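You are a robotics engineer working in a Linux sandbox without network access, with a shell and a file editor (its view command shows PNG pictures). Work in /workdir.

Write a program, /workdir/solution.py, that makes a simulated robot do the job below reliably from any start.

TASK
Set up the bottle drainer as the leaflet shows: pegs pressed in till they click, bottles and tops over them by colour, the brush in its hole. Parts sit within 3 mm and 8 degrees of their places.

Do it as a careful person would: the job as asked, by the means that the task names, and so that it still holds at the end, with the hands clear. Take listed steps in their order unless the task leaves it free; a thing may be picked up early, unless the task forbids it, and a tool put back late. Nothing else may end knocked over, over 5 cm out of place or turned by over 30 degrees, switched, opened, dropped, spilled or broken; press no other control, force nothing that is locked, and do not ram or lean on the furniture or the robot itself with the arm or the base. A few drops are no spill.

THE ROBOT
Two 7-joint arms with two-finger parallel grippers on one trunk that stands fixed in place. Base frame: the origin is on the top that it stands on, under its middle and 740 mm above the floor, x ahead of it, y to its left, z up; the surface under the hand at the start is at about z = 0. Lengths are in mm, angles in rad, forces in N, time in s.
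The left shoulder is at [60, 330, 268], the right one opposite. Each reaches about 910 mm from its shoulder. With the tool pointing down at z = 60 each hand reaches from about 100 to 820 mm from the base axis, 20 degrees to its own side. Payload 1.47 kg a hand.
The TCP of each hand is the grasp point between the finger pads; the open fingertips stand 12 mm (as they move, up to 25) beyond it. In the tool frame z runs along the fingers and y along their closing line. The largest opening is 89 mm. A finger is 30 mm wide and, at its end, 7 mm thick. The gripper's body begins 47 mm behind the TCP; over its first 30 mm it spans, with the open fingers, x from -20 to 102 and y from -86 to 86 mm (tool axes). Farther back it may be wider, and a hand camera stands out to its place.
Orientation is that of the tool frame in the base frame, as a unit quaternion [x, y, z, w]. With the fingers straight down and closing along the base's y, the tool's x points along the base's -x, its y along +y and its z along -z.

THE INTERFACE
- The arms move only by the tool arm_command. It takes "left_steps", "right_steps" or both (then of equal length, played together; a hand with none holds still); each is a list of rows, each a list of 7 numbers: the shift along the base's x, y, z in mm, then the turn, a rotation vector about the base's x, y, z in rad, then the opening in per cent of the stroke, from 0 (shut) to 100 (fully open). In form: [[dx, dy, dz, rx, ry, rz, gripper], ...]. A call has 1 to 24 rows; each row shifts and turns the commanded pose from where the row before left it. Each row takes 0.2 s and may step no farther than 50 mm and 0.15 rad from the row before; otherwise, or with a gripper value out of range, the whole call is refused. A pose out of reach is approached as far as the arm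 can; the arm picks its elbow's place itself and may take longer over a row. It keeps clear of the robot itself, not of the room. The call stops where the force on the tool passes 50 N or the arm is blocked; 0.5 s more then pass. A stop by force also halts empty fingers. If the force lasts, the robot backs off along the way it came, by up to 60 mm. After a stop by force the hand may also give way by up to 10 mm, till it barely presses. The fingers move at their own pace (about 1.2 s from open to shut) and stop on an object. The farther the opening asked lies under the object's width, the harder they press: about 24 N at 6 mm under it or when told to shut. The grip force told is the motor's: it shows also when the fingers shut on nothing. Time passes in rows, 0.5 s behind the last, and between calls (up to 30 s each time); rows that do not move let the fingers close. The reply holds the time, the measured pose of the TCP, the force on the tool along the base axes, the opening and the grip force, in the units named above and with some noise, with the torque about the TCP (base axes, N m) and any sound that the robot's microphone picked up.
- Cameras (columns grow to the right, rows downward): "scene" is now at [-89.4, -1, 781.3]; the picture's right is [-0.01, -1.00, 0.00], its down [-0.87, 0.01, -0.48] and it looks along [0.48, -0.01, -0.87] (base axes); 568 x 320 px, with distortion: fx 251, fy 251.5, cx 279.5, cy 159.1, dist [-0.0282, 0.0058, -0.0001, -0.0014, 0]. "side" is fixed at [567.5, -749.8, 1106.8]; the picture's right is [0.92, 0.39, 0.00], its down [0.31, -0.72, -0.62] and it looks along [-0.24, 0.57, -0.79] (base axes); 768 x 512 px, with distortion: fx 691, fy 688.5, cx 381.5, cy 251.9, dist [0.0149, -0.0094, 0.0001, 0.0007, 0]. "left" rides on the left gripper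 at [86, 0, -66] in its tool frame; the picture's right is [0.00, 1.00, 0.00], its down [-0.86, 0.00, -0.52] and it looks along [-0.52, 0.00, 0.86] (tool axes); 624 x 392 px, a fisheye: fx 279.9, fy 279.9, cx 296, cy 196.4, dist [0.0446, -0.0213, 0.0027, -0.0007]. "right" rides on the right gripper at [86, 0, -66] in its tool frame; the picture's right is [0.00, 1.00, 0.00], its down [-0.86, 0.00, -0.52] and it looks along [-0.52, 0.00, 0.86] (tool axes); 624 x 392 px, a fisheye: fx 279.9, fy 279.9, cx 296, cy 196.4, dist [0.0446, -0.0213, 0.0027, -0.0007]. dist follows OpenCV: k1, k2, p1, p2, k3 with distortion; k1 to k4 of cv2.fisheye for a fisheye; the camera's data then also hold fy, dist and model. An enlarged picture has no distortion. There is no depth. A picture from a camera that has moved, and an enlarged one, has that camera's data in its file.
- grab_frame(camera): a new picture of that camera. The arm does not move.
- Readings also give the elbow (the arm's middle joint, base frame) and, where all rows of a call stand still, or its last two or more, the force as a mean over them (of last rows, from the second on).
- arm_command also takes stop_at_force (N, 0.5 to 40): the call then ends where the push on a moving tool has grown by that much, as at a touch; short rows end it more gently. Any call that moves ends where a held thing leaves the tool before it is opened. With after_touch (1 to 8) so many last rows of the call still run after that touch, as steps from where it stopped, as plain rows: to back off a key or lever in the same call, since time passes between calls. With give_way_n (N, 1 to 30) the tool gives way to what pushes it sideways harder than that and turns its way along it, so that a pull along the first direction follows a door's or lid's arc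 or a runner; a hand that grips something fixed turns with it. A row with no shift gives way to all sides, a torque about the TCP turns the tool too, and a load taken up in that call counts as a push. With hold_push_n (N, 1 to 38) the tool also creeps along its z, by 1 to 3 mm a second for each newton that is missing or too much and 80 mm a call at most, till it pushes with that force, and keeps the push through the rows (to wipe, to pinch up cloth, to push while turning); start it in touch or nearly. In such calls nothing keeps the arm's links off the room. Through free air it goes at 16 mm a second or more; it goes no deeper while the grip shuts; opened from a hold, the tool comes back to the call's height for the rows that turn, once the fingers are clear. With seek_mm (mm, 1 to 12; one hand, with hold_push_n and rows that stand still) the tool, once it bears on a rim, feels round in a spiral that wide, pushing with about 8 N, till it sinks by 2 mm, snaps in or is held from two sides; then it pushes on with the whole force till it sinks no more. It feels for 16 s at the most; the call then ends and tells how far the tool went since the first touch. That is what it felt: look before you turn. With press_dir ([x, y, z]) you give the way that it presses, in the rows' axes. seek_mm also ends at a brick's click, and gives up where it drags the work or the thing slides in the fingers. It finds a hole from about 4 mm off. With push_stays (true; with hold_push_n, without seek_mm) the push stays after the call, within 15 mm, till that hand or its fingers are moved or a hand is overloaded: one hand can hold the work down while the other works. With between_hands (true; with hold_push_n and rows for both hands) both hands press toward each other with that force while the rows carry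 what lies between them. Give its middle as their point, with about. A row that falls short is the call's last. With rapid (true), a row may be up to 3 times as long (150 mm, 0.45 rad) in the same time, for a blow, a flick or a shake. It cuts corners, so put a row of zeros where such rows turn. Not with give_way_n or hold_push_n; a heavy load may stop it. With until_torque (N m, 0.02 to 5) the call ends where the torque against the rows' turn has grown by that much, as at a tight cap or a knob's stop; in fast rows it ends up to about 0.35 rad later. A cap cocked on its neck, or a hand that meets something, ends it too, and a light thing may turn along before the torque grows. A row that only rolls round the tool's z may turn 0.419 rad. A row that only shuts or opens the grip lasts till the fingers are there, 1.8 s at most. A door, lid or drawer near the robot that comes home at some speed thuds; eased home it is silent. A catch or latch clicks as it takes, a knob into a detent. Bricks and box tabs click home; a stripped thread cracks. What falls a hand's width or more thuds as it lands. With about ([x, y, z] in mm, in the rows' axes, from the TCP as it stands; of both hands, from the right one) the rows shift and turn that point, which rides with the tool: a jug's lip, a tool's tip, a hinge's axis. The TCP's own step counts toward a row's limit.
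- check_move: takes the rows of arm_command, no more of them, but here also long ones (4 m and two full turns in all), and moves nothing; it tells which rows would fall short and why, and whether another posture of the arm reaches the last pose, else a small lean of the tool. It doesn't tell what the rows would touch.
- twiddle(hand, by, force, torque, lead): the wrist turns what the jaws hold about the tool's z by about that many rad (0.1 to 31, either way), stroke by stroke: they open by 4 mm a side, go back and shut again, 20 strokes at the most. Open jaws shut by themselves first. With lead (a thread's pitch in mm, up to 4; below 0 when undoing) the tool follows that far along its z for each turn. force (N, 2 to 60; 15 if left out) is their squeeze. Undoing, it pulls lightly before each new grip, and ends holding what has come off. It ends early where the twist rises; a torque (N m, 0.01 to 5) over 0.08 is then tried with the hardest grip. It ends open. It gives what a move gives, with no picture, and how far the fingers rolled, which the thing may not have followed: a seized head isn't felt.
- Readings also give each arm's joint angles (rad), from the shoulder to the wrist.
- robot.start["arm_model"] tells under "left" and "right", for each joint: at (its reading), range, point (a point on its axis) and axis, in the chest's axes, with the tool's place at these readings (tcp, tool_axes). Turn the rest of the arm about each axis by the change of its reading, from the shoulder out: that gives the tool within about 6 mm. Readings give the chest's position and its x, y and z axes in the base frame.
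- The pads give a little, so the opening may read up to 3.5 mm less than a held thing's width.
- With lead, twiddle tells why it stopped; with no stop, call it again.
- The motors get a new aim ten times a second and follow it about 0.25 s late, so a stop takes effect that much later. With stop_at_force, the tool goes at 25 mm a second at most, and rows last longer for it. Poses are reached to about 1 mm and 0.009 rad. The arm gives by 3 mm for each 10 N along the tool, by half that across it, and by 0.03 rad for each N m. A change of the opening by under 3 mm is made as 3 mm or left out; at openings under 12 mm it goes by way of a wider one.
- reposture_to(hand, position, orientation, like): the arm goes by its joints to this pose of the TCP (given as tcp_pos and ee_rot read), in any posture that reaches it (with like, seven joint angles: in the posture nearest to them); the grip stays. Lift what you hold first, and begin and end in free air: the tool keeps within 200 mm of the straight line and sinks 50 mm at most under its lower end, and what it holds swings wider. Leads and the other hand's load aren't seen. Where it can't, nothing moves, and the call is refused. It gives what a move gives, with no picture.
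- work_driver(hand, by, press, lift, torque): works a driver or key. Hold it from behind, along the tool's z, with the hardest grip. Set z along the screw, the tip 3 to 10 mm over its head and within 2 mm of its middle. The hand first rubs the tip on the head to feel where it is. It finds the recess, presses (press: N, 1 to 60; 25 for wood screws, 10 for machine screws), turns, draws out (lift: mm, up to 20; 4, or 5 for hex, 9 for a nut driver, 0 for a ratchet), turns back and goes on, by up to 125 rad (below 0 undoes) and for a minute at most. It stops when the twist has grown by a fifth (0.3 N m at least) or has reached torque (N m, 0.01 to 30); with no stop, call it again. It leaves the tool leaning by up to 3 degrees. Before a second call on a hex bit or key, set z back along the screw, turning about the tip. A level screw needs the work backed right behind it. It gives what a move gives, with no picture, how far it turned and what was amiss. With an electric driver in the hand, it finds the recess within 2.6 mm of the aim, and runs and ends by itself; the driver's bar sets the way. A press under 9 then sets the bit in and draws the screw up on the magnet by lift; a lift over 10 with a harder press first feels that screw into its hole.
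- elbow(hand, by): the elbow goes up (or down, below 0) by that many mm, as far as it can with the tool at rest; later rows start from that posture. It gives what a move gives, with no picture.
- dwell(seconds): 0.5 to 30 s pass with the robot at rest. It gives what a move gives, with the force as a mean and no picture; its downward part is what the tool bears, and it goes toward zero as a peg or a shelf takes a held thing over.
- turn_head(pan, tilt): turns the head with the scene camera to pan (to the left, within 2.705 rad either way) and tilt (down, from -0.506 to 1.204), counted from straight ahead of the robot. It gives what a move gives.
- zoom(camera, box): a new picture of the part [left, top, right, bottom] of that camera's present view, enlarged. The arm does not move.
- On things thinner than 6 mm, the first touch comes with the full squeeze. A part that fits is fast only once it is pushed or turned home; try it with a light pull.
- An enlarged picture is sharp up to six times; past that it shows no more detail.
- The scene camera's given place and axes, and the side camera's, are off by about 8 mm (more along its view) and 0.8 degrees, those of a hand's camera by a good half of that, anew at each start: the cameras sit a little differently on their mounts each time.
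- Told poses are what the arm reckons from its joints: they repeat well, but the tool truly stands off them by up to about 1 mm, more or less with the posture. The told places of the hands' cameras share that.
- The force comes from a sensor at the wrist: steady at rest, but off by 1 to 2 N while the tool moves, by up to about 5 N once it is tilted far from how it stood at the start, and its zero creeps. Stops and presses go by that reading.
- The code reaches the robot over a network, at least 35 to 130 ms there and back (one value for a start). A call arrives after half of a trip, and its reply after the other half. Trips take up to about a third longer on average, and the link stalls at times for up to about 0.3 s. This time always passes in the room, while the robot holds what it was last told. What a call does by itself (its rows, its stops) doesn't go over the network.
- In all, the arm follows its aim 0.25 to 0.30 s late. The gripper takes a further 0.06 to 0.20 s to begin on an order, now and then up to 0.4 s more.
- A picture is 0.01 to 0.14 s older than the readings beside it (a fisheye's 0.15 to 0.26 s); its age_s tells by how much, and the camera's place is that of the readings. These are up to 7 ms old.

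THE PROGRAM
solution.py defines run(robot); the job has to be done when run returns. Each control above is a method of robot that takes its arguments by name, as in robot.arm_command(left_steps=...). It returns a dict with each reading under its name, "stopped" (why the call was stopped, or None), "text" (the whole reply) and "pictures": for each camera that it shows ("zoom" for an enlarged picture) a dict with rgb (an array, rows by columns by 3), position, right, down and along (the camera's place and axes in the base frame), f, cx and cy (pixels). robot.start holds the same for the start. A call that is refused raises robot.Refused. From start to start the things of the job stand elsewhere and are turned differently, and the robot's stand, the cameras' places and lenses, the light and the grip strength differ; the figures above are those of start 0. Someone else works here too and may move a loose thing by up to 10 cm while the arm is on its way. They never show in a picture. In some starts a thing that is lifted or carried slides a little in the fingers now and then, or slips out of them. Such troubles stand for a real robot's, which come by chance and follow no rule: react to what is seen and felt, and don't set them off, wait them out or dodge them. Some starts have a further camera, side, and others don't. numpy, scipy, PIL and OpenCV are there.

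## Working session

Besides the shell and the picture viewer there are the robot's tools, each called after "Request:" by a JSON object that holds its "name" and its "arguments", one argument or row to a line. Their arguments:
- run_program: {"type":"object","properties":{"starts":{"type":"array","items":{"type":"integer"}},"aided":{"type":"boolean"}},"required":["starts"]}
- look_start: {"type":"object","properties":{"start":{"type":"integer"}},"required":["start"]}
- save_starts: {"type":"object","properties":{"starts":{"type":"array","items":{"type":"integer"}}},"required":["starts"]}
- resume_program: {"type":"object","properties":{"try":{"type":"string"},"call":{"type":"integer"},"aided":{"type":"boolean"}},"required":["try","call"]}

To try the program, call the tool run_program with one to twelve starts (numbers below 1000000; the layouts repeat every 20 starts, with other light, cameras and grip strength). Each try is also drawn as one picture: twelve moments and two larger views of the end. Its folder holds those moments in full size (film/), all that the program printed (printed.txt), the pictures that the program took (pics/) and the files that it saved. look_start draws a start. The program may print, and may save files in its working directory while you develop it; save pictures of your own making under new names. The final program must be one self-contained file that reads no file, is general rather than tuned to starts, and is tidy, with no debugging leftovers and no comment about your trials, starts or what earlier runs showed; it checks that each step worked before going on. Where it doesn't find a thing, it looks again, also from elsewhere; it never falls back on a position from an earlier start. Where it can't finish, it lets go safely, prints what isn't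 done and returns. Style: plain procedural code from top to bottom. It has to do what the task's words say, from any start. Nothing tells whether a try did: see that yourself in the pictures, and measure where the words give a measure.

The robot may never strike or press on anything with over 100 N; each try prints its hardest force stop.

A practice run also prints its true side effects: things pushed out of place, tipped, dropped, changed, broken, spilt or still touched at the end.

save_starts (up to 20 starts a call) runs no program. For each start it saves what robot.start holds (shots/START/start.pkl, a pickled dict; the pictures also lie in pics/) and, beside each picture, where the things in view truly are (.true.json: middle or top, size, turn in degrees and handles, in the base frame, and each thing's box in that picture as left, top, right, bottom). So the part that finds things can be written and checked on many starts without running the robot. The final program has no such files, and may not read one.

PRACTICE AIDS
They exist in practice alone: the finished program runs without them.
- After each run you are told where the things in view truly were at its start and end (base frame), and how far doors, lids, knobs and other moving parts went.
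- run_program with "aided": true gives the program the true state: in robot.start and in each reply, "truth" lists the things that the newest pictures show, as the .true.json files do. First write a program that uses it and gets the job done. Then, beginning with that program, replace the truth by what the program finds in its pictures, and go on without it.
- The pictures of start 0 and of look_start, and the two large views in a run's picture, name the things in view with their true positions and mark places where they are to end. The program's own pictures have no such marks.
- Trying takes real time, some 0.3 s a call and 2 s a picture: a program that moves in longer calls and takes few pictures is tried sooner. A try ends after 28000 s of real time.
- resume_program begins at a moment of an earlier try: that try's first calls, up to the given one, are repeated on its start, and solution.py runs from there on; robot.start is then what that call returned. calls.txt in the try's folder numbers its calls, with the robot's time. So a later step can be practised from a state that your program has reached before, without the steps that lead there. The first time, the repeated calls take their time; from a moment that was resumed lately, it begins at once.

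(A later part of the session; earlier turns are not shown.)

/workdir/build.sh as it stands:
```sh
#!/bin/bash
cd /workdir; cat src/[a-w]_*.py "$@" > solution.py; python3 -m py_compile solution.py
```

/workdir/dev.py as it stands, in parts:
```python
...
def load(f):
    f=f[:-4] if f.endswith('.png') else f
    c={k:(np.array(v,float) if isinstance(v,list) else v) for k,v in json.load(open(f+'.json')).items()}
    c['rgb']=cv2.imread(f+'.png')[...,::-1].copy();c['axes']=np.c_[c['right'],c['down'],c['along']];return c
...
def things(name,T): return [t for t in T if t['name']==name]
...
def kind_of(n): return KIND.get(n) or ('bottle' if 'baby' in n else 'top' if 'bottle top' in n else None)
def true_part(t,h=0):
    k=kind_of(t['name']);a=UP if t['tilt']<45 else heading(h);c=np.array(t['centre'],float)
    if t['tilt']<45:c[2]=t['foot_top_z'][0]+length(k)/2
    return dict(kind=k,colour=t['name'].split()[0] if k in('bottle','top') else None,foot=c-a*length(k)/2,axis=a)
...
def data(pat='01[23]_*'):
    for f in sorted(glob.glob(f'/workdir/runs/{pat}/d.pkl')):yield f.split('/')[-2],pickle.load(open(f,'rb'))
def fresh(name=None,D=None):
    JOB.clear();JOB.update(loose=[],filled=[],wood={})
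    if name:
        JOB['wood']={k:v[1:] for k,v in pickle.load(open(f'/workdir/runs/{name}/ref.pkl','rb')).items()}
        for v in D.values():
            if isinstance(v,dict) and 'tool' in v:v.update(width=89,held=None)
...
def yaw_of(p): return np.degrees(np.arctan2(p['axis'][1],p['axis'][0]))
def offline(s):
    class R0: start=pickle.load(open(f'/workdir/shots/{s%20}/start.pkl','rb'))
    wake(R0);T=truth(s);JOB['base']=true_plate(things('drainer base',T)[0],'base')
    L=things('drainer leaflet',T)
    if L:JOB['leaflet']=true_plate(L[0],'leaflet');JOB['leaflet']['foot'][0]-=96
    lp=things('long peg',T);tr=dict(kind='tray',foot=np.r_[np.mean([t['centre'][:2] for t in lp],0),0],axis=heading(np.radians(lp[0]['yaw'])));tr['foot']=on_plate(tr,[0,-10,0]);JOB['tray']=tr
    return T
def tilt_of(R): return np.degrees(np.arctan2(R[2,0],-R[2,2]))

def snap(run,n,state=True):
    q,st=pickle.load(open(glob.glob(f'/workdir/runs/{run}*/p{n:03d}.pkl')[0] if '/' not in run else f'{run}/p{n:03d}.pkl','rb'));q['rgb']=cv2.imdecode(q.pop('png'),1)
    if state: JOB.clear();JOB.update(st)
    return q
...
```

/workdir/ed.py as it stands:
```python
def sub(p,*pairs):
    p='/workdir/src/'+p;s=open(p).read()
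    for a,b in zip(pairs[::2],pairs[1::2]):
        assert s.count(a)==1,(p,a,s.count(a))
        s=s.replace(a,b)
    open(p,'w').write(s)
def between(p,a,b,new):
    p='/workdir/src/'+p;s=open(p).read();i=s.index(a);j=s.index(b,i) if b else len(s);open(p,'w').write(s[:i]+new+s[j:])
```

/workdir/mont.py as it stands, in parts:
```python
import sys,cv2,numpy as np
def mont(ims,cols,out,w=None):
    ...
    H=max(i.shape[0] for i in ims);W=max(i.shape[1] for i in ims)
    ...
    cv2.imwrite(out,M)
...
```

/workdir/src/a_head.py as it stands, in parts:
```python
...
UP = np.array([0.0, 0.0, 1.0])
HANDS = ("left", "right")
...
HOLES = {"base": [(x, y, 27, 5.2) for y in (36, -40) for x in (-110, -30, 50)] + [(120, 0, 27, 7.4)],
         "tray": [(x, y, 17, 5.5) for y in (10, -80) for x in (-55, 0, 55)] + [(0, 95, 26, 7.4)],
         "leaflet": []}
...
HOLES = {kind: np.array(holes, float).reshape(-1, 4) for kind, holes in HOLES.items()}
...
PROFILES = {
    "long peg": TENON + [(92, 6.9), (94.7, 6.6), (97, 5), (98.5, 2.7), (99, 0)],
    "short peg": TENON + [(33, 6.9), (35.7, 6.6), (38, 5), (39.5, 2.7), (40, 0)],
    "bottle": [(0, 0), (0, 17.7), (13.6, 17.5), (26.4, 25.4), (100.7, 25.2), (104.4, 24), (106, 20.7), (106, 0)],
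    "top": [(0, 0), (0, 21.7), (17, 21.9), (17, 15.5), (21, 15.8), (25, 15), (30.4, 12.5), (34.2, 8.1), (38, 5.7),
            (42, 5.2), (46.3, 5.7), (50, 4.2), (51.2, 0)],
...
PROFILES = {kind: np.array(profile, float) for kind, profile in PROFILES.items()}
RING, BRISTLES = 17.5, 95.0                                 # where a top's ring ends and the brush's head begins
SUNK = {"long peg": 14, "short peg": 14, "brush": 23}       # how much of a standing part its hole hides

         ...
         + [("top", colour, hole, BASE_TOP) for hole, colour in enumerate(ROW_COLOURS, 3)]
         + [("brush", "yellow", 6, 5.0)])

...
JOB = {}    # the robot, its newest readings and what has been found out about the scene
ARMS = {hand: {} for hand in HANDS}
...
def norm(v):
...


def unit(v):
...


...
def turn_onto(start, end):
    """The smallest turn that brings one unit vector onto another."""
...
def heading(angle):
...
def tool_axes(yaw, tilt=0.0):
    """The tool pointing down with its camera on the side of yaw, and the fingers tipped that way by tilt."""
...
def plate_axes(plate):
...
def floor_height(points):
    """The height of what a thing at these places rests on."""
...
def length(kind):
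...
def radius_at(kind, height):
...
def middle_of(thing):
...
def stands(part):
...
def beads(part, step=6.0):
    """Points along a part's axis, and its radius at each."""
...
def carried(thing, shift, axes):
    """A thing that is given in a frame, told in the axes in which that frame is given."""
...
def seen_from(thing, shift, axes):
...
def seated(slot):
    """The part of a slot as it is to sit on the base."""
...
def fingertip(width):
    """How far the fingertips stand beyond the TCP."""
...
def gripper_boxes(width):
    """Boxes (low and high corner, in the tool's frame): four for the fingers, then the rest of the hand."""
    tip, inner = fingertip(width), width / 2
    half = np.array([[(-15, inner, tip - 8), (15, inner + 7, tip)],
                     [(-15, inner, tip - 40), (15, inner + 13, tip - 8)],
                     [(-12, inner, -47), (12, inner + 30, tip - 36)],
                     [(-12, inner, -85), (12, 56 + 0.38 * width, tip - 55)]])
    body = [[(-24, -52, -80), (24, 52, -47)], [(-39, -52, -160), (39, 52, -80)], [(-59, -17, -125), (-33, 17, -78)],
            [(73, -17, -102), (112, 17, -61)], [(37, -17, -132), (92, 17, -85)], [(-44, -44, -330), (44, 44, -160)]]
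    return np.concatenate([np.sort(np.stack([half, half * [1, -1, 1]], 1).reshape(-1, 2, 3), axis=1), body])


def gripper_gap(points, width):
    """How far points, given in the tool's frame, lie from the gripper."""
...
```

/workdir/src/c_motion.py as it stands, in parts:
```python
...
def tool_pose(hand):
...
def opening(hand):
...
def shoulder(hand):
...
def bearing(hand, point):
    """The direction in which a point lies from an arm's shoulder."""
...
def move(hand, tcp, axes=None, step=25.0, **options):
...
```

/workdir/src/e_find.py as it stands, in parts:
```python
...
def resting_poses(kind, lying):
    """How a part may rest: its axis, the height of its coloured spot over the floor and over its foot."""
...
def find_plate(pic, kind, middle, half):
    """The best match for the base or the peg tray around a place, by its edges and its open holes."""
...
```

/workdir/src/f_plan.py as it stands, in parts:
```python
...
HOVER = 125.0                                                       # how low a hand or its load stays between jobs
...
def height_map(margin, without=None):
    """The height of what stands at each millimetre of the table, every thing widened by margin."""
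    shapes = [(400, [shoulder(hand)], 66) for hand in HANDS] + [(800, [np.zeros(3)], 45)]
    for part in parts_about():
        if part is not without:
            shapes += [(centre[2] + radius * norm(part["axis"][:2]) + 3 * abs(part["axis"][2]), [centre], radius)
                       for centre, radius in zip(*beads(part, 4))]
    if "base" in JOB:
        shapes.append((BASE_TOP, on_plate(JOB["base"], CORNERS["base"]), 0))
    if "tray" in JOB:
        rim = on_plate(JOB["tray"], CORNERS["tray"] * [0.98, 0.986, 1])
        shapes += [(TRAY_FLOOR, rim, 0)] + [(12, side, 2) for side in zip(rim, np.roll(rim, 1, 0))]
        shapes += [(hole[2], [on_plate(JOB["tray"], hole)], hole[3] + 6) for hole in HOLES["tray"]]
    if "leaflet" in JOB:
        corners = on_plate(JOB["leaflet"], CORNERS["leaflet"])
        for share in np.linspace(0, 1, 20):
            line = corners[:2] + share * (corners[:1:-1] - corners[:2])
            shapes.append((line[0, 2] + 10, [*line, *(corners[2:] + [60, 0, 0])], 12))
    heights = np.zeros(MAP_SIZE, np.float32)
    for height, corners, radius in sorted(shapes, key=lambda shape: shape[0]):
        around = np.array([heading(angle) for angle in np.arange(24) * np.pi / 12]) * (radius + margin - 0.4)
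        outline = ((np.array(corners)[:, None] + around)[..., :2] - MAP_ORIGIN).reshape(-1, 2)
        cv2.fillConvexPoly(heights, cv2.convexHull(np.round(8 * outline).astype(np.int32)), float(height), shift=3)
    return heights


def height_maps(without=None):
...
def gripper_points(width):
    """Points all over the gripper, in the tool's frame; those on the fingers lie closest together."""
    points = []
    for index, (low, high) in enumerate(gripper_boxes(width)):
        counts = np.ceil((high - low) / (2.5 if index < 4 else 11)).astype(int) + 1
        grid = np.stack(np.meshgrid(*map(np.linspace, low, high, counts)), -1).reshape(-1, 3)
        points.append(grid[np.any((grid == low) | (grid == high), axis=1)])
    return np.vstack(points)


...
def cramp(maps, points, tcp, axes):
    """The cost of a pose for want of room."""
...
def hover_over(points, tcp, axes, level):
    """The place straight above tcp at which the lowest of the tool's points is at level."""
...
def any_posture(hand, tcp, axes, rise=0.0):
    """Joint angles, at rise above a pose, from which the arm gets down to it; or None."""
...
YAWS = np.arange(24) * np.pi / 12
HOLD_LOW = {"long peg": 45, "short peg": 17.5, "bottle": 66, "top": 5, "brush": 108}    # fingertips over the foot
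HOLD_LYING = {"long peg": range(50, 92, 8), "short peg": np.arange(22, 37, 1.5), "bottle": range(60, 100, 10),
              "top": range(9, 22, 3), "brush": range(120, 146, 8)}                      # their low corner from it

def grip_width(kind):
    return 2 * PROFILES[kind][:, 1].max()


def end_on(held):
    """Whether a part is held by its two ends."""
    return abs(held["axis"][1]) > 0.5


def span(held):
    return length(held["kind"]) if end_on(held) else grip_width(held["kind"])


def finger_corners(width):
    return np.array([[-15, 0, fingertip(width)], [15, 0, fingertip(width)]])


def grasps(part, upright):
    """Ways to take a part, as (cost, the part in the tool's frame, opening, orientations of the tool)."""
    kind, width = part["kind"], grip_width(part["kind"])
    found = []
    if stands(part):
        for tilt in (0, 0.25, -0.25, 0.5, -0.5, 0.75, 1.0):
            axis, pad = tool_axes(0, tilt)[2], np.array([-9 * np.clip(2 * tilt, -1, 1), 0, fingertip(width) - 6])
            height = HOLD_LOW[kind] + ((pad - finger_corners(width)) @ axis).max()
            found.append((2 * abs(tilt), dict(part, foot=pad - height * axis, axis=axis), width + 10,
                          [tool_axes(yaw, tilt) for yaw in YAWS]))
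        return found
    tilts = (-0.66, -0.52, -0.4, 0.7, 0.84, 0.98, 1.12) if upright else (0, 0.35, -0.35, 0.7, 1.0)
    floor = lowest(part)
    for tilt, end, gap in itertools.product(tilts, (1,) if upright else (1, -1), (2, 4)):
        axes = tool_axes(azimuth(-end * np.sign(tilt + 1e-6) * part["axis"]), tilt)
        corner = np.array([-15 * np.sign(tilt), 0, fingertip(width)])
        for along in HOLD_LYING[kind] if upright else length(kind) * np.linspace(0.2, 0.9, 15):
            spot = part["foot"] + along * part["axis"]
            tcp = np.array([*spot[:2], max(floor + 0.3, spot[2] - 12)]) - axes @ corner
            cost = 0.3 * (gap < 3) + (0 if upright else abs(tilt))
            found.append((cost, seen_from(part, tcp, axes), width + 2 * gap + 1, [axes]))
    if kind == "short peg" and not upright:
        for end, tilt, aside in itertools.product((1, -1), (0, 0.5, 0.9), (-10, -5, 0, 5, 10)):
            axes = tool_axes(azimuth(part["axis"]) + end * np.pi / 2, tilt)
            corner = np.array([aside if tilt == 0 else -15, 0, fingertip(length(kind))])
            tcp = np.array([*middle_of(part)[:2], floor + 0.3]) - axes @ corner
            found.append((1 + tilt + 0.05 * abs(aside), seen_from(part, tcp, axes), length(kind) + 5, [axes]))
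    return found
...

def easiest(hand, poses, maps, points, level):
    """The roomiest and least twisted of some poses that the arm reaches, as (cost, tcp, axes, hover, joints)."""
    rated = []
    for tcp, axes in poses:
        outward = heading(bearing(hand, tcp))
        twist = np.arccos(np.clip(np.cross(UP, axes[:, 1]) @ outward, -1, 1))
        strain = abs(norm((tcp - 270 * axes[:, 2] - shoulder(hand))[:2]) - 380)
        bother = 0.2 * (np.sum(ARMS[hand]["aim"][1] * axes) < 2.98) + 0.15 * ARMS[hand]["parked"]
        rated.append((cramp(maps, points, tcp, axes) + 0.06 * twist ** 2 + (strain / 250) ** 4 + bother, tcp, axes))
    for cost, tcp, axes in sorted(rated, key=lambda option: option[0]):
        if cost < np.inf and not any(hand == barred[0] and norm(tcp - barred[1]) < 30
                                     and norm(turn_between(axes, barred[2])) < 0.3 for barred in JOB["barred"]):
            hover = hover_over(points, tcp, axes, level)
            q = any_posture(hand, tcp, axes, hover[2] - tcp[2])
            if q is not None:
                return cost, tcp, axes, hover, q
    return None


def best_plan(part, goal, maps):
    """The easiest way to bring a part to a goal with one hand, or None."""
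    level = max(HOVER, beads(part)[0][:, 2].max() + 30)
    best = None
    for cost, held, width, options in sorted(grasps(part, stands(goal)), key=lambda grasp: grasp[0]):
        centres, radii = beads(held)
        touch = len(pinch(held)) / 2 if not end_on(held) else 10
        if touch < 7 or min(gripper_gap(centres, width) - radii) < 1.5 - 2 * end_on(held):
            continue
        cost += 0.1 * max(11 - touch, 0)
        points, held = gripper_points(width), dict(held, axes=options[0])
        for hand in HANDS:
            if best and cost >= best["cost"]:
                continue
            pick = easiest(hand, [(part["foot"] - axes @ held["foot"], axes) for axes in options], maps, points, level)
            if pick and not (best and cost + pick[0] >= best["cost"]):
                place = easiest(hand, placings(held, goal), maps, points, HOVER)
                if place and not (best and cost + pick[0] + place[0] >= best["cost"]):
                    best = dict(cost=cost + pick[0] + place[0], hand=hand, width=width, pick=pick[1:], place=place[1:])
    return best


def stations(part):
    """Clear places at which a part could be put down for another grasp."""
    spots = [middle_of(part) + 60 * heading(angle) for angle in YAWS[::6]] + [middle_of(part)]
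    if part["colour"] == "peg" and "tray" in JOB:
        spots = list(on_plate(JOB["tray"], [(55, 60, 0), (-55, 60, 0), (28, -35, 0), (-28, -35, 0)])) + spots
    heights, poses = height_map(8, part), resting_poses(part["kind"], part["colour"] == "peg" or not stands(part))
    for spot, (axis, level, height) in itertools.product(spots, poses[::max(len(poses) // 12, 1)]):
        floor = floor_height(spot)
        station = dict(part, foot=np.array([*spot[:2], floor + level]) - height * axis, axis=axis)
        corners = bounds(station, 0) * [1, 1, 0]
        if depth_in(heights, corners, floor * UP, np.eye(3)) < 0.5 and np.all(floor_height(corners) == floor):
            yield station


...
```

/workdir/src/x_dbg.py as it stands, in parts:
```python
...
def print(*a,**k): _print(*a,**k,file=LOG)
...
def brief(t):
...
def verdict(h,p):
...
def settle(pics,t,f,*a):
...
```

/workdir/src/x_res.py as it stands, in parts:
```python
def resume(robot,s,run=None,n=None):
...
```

View /workdir/tmp/m.png

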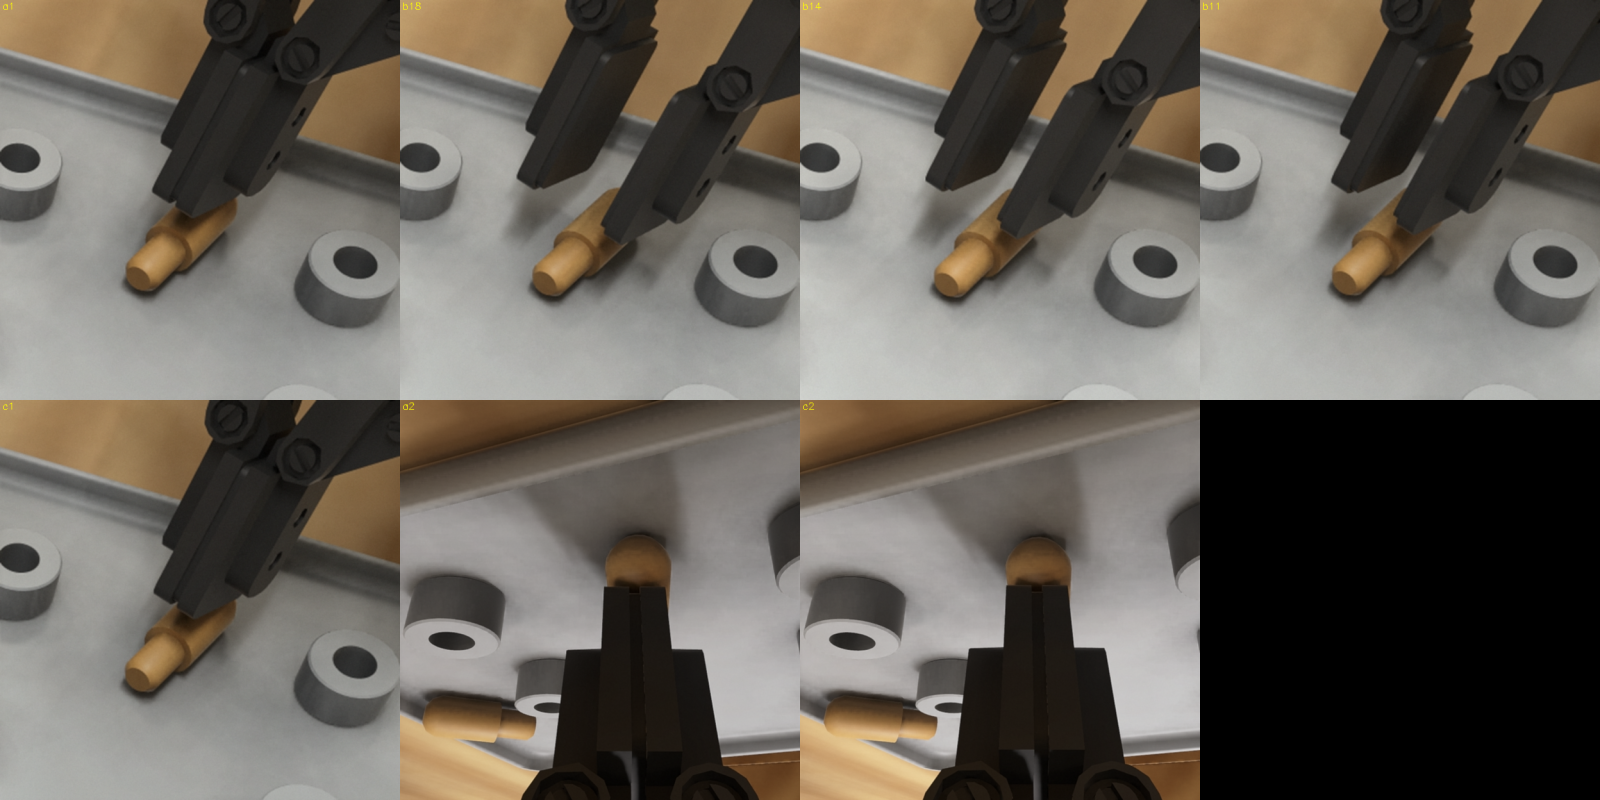

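```bash
cd /workdir && cat > src/x2.py <<'EOF'
def tx(r): return [l for l in r['text'].split('\n') if not l.startswith(('right','chest','head','left_f','left_m','left_g','left_e'))]
def run(robot):
    print(tx(robot.start))
    resume(robot,3);h='left';tcp,ax=tool_pose(h);print(tcp,brief(ax),opening(h))
    ARMS[h]['grip']=22.8/.89
    print(verdict(h,[(tcp-12*UP,ax)]))
    move(h,tcp-12*UP,step=2,stop_at_force=4);print(tx(JOB['reading']))
    move(h,tcp-11*UP,step=2);print(tx(JOB['reading']))
EOF
./build.sh src/x_dbg.py src/x_res.py src/x2.py
```

```text
(no output)
```

Request:
{"name": "resume_program", "arguments": {
  "try": "016_start3",
  "call": 314
}}

```text
start 3: the program ran to its end; ended at 468 s after 3 calls; force stops 0; side effects: none; picture: runs/019_start3/film.png
truly, at the start (base frame, mm): drainer base middle [288.0, 90.0, 14.0], turned -94.0 degrees; pink baby bottle middle [357.0, -258.0, 57.0], turned -84.0 degrees; pink bottle top middle [436.0, -161.0, 30.0], turned -84.0 degrees; green baby bottle middle [445.0, -249.0, 57.0], turned -84.0 degrees; green bottle top middle [261.0, -179.0, 30.0], turned -84.0 degrees; blue baby bottle middle [101.0, -231.0, 53.0], turned 35.0 degrees; blue bottle top middle [348.0, -170.0, 30.0], turned -84.0 degrees; teat brush middle [435.0, 380.0, 79.0], turned -90.0 degrees; long peg middle [350.0, 435.0, 54.0], turned -90.0 degrees; long peg middle [350.0, 380.0, 54.0], turned -90.0 degrees; long peg middle [350.0, 325.0, 54.0], turned -90.0 degrees; short peg middle [307.0, 431.0, 11.0], turned -110.0 degrees; short peg middle [223.0, 363.0, 11.0], turned -42.0 degrees; short peg middle [260.0, 325.0, 24.0], turned -90.0 degrees; grey tray middle [340.0, 380.0, 13.0], turned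 -90.0 degrees; drainer leaflet middle [615.0, 85.0, 133.0], turned -90.0 degrees
truly, at the end (base frame, mm): drainer base middle [288.0, 91.0, 14.0], turned -94.0 degrees; pink baby bottle middle [357.0, -258.0, 57.0], turned -84.0 degrees; pink bottle top middle [436.0, -161.0, 30.0], turned -84.0 degrees; green baby bottle middle [445.0, -249.0, 57.0], turned -84.0 degrees; green bottle top middle [261.0, -179.0, 30.0], turned -84.0 degrees; blue baby bottle middle [101.0, -231.0, 53.0], turned 35.0 degrees; blue bottle top middle [348.0, -170.0, 30.0], turned -84.0 degrees; teat brush middle [435.0, 380.0, 79.0], turned -90.0 degrees; long peg middle [327.0, 118.0, 64.0], turned -90.0 degrees; long peg middle [321.0, 38.0, 63.0], turned -89.0 degrees; long peg middle [332.0, 197.0, 64.0], turned -90.0 degrees; short peg middle [306.0, 432.0, 11.0], turned 159.0 degrees; short peg middle [221.0, 362.0, 11.0], turned -133.0 degrees; short peg middle [257.0, 203.0, 34.0], turned 1.0 degrees; grey tray middle [340.0, 380.0, 13.0], turned -90.0 degrees; glass brush middle [350.0, -685.0, 99.0], turned -90.0 degrees
```

```bash
cd /workdir && cat runs/019_start3/log.txt | cut -c1-900
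```

```text
['time: 465.0', 'left_tcp_pos: [310.1, 443.5, 55.3]', 'left_width: 22.8', 'left_joint angles: [-0.819, -0.056, 0.237, 2.653, 0.318, 0.897, 0.386]', "left joints allow a turn about the tool's z of: [3.316, -2.618]"]
[310.1 443.5  55.3] yaw70/t-23 22.8
every row is in reach
['time: 466.8', 'left_tcp_pos: [310.2, 443.2, 43.8]', 'left_width: 22.8', 'left_joint angles: [-0.815, -0.017, 0.237, 2.658, 0.319, 0.855, 0.38]', "left joints allow a turn about the tool's z of: [3.316, -2.618]"]
['time: 467.6', 'left_tcp_pos: [309.8, 443.0, 44.3]', 'left_width: 22.8', 'left_joint angles: [-0.815, -0.021, 0.237, 2.66, 0.319, 0.859, 0.38]', "left joints allow a turn about the tool's z of: [3.316, -2.618]"]
```

```bash
cd /workdir && sed -n 296,314p runs/016_start3/calls.txt | tr '\n' ';'; grep -E "^ +4[3-6][0-9] " runs/016_start3/log.txt | cut -c1-250; cat > src/x2.py <<'EOF'
def tx(r): return [l for l in r['text'].split('\n') if not l.startswith(('right','chest','head','left_f','left_m','left_g','left_e'))]
def run(robot):
    print(tx(robot.start))
EOF
./build.sh src/x_dbg.py src/x_res.py src/x2.py
```

```text
296 439.4 s arm_command;297 440.2 s arm_command;298 440.9 s arm_command;299 441.7 s arm_command;300 442.4 s arm_command;301 443.2 s arm_command;302 444.0 s arm_command;303 445.6 s arm_command;304 448.0 s arm_command;305 449.8 s arm_command;306 450.9 s check_move;307 456.3 s arm_command;308 457.7 s arm_command;309 457.7 s zoom;310 459.6 s arm_command;311 460.4 s arm_command;312 465.3 s arm_command;313 466.0 s arm_command;314 466.8 s arm_command;  443   ! snap None [257.8 202.3  67.2] [ 1.2 -0.2  9.7]
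  443 feel 27.5:0,0,0 25.4:0,0,-0 24.5:-0,0,0 22.5:0,0,-0 21.7:0,0,0 19.3:0,-0,-0 18.1:0,0,-0 17.0:0,0,-0 15.3:-0,0,-0 13.9:0,-0,-0 12.6:-0,0,-0 11.2:-0,0,2 9.8:-0,0,3 9.1:-1,1,4 7.7:-1,-1,3 6.7:-0,0,5 6.2:-1,2,7 5.6:-1,0,9 5.2:0,0,10 4.4:-0,1,12 1.8
  443 lower (left,pe short peg m[257.1 202.7  33. ] a[  0.   0. 100.] s0.00,True) -> 1.8
  450 let_go (left) -> pe short peg m[257.5 202.7  42.8] a[  1.  -1. 100.] s0.00
  450 install (left,3) -> True
  450 fill (3) -> True
  450 PLAN pe short peg m[307.5 431.6  11. ] a[35. 94.  1.] s0.87 left cost 2.1 w23 pick ([311.4 442.4  33.4],yaw70/t-23) place ([228.8 122.7  51.1],yaw0/t67) 
  458 photo 40 left
  469 descend (left,[309.9 442.9  33.3],yaw69/t-23) -> True
```

```bash
cd /workdir && cat > t12.py <<'EOF'
from dev import *
out={}
for name,D in data():
    fresh(name,D);s=int(name[-2:]);wood=JOB['wood']
    tr=find_plate(D['over','left'],'tray',np.mean([t['centre'] for t in things('long peg',D['T'])],0)*[1,1,0],100);JOB['tray']=tr;P=[]
    for k,t in D.items():
        if k[:2]==('t','left') and t['name']=='short peg' and ('near',)+k[1:] in D:
            pics=[D[('near',)+k[1:]],D[('far',)+k[1:]]];c=np.array(t['centre'],float)
            P.append(max((settle(pics,dict(kind='short peg',colour='peg',foot=c-20*heading(a),axis=heading(a)),np.diag([6,6,1,0,0,.3])) for a in YAWS[::2]),key=lambda p:p['score']))
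    out[s]=(tr,P)
for s,r in((0,'016_start0'),(4,'016_start4')):
    snap(r,14);out[s]=(JOB['tray'],[p for p in JOB['loose'] if p['kind']=='short peg' and not stands(p)])
pickle.dump(out,open('tmp/lying.pkl','wb'))
for s,(tr,P) in out.items():
    for p in P:
        q=seen_from(p,tr['foot'],plate_axes(tr));c,r=beads(q,1)
        print(s,'%.2f %.2f'%(tr['score'],p['score']),middle_of(q)[:2].round(),round(yaw_of(q)),'socket %.1f'%(norm(c[:,None,:2]-HOLES['tray'][:,:2])-r[:,None]-11.2).min(),'rim %.1f'%(np.array([96,136])-abs(c[:,:2])-r[:,None]).min())
EOF
python3 t12.py 2>&1 | tail -20
```

```text
1 0.84 0.92 [-27. -83.] -135 socket 0.8 rim 35.2
2 0.82 0.56 [-41. -33.] 30 socket 21.8 rim 33.8
3 0.85 0.75 [-51. -32.] 159 socket 20.4 rim 23.0
3 0.85 0.91 [  17. -117.] -132 socket 18.6 rim 0.4
5 0.84 0.92 [ -68. -113.] 76 socket 1.9 rim -0.1
9 0.82 0.91 [-87. -97.] 91 socket 14.4 rim 1.9
9 0.82 0.90 [-23. -55.] 127 socket -0.6 rim 57.2
13 0.86 0.89 [ -79. -106.] -108 socket 4.3 rim 5.1
13 0.86 0.94 [   2. -121.] 138 socket 14.1 rim -2.2
15 0.85 0.94 [-87. -43.] -88 socket 19.6 rim 2.3
15 0.85 0.82 [-14. -57.] 162 socket 1.9 rim 60.5
19 0.83 0.91 [-36. -74.] 81 socket 0.1 rim 38.5
19 0.83 0.92 [  26. -108.] 109 socket 7.0 rim 5.4
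0 0.99 0.92 [-81. -95.] -113 socket 2.8 rim 2.4
0 0.99 0.85 [ -28. -125.] 13 socket 26.0 rim 1.5
```

```bash
cd /workdir && python3 - <<'EOF'
from ed import *
between('f_plan.py','def grip_width','def easiest','''def end_on(held):
    """Whether a part is held by its two ends."""
    return abs(held["axis"][1]) > 0.5


def finger_corners(width):
    return np.array([[-15, 0, fingertip(width)], [15, 0, fingertip(width)]])


def pinch(held):
    """The opening at which the pads meet a part that lies between them, and the length along which they do."""
    if end_on(held):
        return length(held["kind"]), 8.0
    heights = np.arange(0, length(held["kind"]), 0.5)
    line, radii = held["foot"] + heights[:, None] * held["axis"], radius_at(held["kind"], heights)
    radii = radii[(abs(line[:, 0]) < 15) & (abs(line[:, 2] - fingertip(2 * radii) + 20) < 20)]
    return (2 * radii.max(), 0.5 * np.sum(radii > radii.max() - 0.3)) if len(radii) else (0.0, 0.0)


def standing_holds(kind):
    """Ways to have a standing part between the fingers, as (cost, the part in the tool's frame)."""
    width = 2 * PROFILES[kind][:, 1].max()
    for tilt in (0, 0.25, -0.25, 0.5, -0.5, 0.75, 1.0):
        axis, pad = tool_axes(0, tilt)[2], np.array([-9 * np.clip(2 * tilt, -1, 1), 0, fingertip(width) - 6])
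        height = HOLD_LOW[kind] + ((pad - finger_corners(width)) @ axis).max()
        yield 1.5 * abs(tilt), dict(kind=kind, foot=pad - height * axis, axis=axis)


def lying_holds(kind, upright):
    """The same for a lying part; with upright, only those with which it can be stood up."""
    axis, level, spot = resting_poses(kind, True)[0]
    part, width = dict(kind=kind, foot=level * UP - spot * axis, axis=axis), 2 * PROFILES[kind][:, 1].max()
    if upright:
        ways = itertools.product((-0.66, -0.52, -0.4, 0.7, 0.84, 0.98, 1.12), (np.pi,), HOLD_LYING[kind])
    else:
        ways = itertools.product((1e-6, 0.35, -0.35, 0.7, -0.7), (0, np.pi), length(kind) * np.linspace(-0.6, 1.6, 45))
    for tilt, yaw, along in ways:
        axes, place = tool_axes(yaw + np.pi * (tilt < 0), tilt), part["foot"] + along * axis
        place[2] = max(0.8, place[2] - 12)
        tcp = place - axes @ [-15 * np.sign(tilt), 0, fingertip(width)]
        yield 0.7 * abs(tilt) * (not upright), dict(seen_from(part, tcp, axes), up=axes[2])
    if kind == "short peg" and not upright:
        ways = [(0, aside) for aside in range(-12, 13, 3)] + [(0.4, -12), (0.7, -13), (-0.4, 12), (-0.7, 13)]
        for (tilt, aside), yaw in itertools.product(ways, (np.pi / 2, -np.pi / 2)):
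            axes = tool_axes(yaw, tilt)
            corners = finger_corners(length(kind)) @ axes.T
            tcp = middle_of(part) - axes @ [aside, 0, fingertip(length(kind)) - 6]
            tcp[2] = 0.8 - corners[:, 2].min()
            yield 1 + abs(tilt) + 0.06 * abs(aside), dict(seen_from(part, tcp, axes), up=axes[2])


@functools.lru_cache
def grasps(kind, standing, upright):
    """The sound ways to take a part, as (cost, the part in the tool's frame with the opening to use), best first."""
    found = []
    for cost, held in standing_holds(kind) if standing else lying_holds(kind, upright):
        (span, touch), (centres, radii) = pinch(held), beads(held, 1.5)
        if touch >= (7 if upright else 4) and (end_on(held) or min(gripper_gap(centres, span + 1) - radii) > -0.1):
            for gap, price in ((5, 0),) if standing else ((4.5, 0), (2.5, 0.3), (1.5, 1.2)):
                found.append((cost + price + 0.15 * max(11 - touch, 0), dict(held, span=span, open=span + 2 * gap)))
    return sorted(found, key=lambda grasp: grasp[0])


def frame(first, second):
    third = unit(np.cross(first, second))
    return np.column_stack([first, np.cross(third, first), third])


def line_up(held, goal, axes):
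    """The tool's pose that puts a held part at a goal, turned as little as may be from axes."""
    axes = turn_onto(axes @ held["axis"], goal["axis"]) @ axes
    return goal["foot"] - axes @ held["foot"], axes


def placings(held, goal):
    """Poses of the tool at which a held part is at a goal, or as near above it as the fingers allow."""
    if stands(goal):
        own = frame(held["axis"], np.array([0.0, 1.0, 0.0])).T
        options = [frame(goal["axis"], heading(yaw)) @ own for yaw in YAWS]
    else:
        options = [frame(goal["axis"], UP) @ frame(held["axis"], held["up"]).T]
    tip = (finger_corners(held["span"]) @ options[0][2]).min() - (options[0] @ held["foot"])[2] + goal["foot"][2]
    short = floor_height(middle_of(goal)) + 0.6 - tip
    if short > (7.5 if goal["colour"] == "peg" and stands(goal) else 2):
        return []
    return [(goal["foot"] - axes @ held["foot"] + max(short, 0) * UP, axes) for axes in options]


''')
between('f_plan.py','def best_plan','def stations','''def best_plan(part, goal, maps):
    """The easiest way to bring a part to a goal with one hand, or None."""
    level, best = max(HOVER, beads(part)[0][:, 2].max() + 30), dict(cost=np.inf)
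    for (cost, held), hand in itertools.product(grasps(part["kind"], stands(part), stands(goal)), HANDS):
        points = gripper_points(round(held["open"]))
        pick = easiest(hand, placings(held, part), maps, points, level, best["cost"] - cost)
        place = pick and easiest(hand, placings(held, goal), maps, points, HOVER, best["cost"] - cost - pick[0])
        if place:
            best = dict(cost=cost + pick[0] + place[0], hand=hand, held=held, pick=pick[1:], place=place[1:])
    return best if "hand" in best else None


''')
between('f_plan.py','def easiest','def best_plan','''def easiest(hand, poses, maps, points, level, most=np.inf):
    """The roomiest and least twisted of some poses that the arm reaches, as (cost, tcp, axes, hover, joints)."""
    rated = []
    for tcp, axes in poses if most > 0 else []:
        cost = cramp(maps, points, tcp, axes)
        if cost < most:
            twist = np.arccos(np.clip(np.cross(UP, axes[:, 1]) @ heading(bearing(hand, tcp)), -1, 1))
            strain = norm((tcp - 270 * axes[:, 2] - shoulder(hand))[:2]) / 250 - 1.55
            bother = 0.2 * (np.sum(tool_pose(hand)[1] * axes) < 2.98) + 0.15 * ARMS[hand]["parked"]
            rated.append((cost + 0.06 * twist ** 2 + strain ** 4 + bother, tcp, axes))
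    for cost, tcp, axes in sorted(rated, key=lambda option: option[0]):
        if cost < most and not any(hand == barred[0] and norm(tcp - barred[1]) < barred[3]
                                   and np.sum(axes * barred[2]) > 2.96 for barred in JOB["barred"]):
            hover = hover_over(points, tcp, axes, level)
            q = any_posture(hand, tcp, axes, hover[2] - tcp[2])
            if q is not None:
                return cost, tcp, axes, hover, q
    return None


''')
sub('f_plan.py','''(centre[2] + radius * norm(part["axis"][:2]) + 3 * abs(part["axis"][2]), [centre], radius)''','''(centre[2] + radius * norm(part["axis"][:2]) + 3 * abs(part["axis"][2]) + margin / 2,
                        [centre], radius)''','counts = np.ceil((high - low) / (2.5 if index < 4 else 11))','counts = np.ceil((high - low) / (2.5 if index < 6 else 11))')
sub('a_head.py','''four for the fingers, then the rest of the hand''','''six for the fingers, then the rest of the hand''','''[(-15, inner, tip - 8), (15, inner + 7, tip)],
                     [(-15, inner, tip - 40), (15, inner + 13, tip - 8)],''','''[(-15, inner, tip - 15), (15, inner + 7, tip)],
                     [(-9, inner + 7, tip - 15), (9, inner + 13, tip - 9)],
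                     [(-15, inner, tip - 40), (15, inner + 13, tip - 15)],''','("brush", "yellow", 6, 5.0)','("brush", "yellow", 6, 7.0)','"brush": 23}','"brush": 21}')
EOF
cat > t11.py <<'EOF'
from dev import *
import time,collections
np.random.seed(int(sys.argv[1]));C=collections.Counter();cases=[];ims=[]
for s,(tr,P) in pickle.load(open('tmp/lying.pkl','rb')).items(): cases+=[(s,seen_from(p,tr['foot'],plate_axes(tr))) for p in P]
cases+=[(s%20,None) for s in range(int(sys.argv[2]))]
for s,q in cases:
    T=offline(s);JOB['loose']=[true_part(t) for t in T if kind_of(t['name']) in('brush','bottle','top')];JOB['filled']=[0,1,2,3];real=q is not None
    while q is None:
        a=heading(np.random.rand()*6.28);m=np.array([np.random.uniform(-90,90),np.random.uniform(-130,-25),10.9]);q=dict(kind='short peg',colour='peg',foot=m-20*a,axis=a);c,r=beads(q,1)
        if min((norm(c[:,None,:2]-HOLES['tray'][:,:2])-r[:,None]-11.2).min(),(np.array([96,136])-abs(c[:,:2])-r[:,None]).min())<0:q=None
    q['foot'][2]=10.9;p=carried(q,JOB['tray']['foot'],plate_axes(JOB['tray']))
    JOB['loose'].append(p);t0=time.time();M=height_maps(p);pl=best_plan(p,seated(4),M);k='direct'
    if not pl:pl=best_plan(p,p,M);k='relay' if pl else 'none'
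    C[k]+=1
    if real or k=='none':print(s,k,middle_of(q)[:2].round(),round(yaw_of(q)),pl and '%s t%d span%d open%d room%.1f'%(pl['hand'],tilt_of(pl['pick'][1]),pl['held']['span'],pl['held']['open'],cramp(M,gripper_points(pl['held']['open']),*pl['pick'][:2])),'%.1fs'%(time.time()-t0),flush=True)
print(C)
EOF
timeout 560 python3 t11.py 1 100 2>&1 | tail -40
```

```text
1 none [-27. -83.] -135 None 0.6s
2 direct [-41. -33.] 30 left t48 span13 open18 room0.2 1.2s
3 direct [-51. -32.] 159 left t-37 span13 open18 room0.7 0.6s
3 relay [  17. -117.] -132 left t40 span10 open19 room0.7 4.5s
5 direct [ -68. -113.] 76 left t40 span13 open22 room0.7 0.5s
9 relay [-87. -97.] 91 left t-40 span40 open45 room0.7 0.6s
9 direct [-23. -55.] 127 left t56 span13 open22 room0.2 0.9s
13 relay [ -79. -106.] -108 left t-40 span13 open16 room3.0 0.5s
13 direct [   2. -121.] 138 left t-37 span13 open22 room1.5 0.4s
15 relay [-87. -43.] -88 left t-40 span40 open45 room0.7 0.5s
15 direct [-14. -57.] 162 left t-37 span13 open22 room0.7 0.4s
19 relay [-36. -74.] 81 left t-22 span40 open49 room0.7 4.0s
19 direct [  26. -108.] 109 left t-37 span13 open18 room1.5 0.6s
0 none [-81. -95.] -113 None 0.5s
0 none [ -28. -125.] 13 None 0.5s
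10 none [  18. -128.] 176 None 0.8s
17 none [-33. -65.] 144 None 0.5s
10 none [-84. -49.] -72 None 0.5s
Counter({'direct': 56, 'relay': 53, 'none': 6})
```

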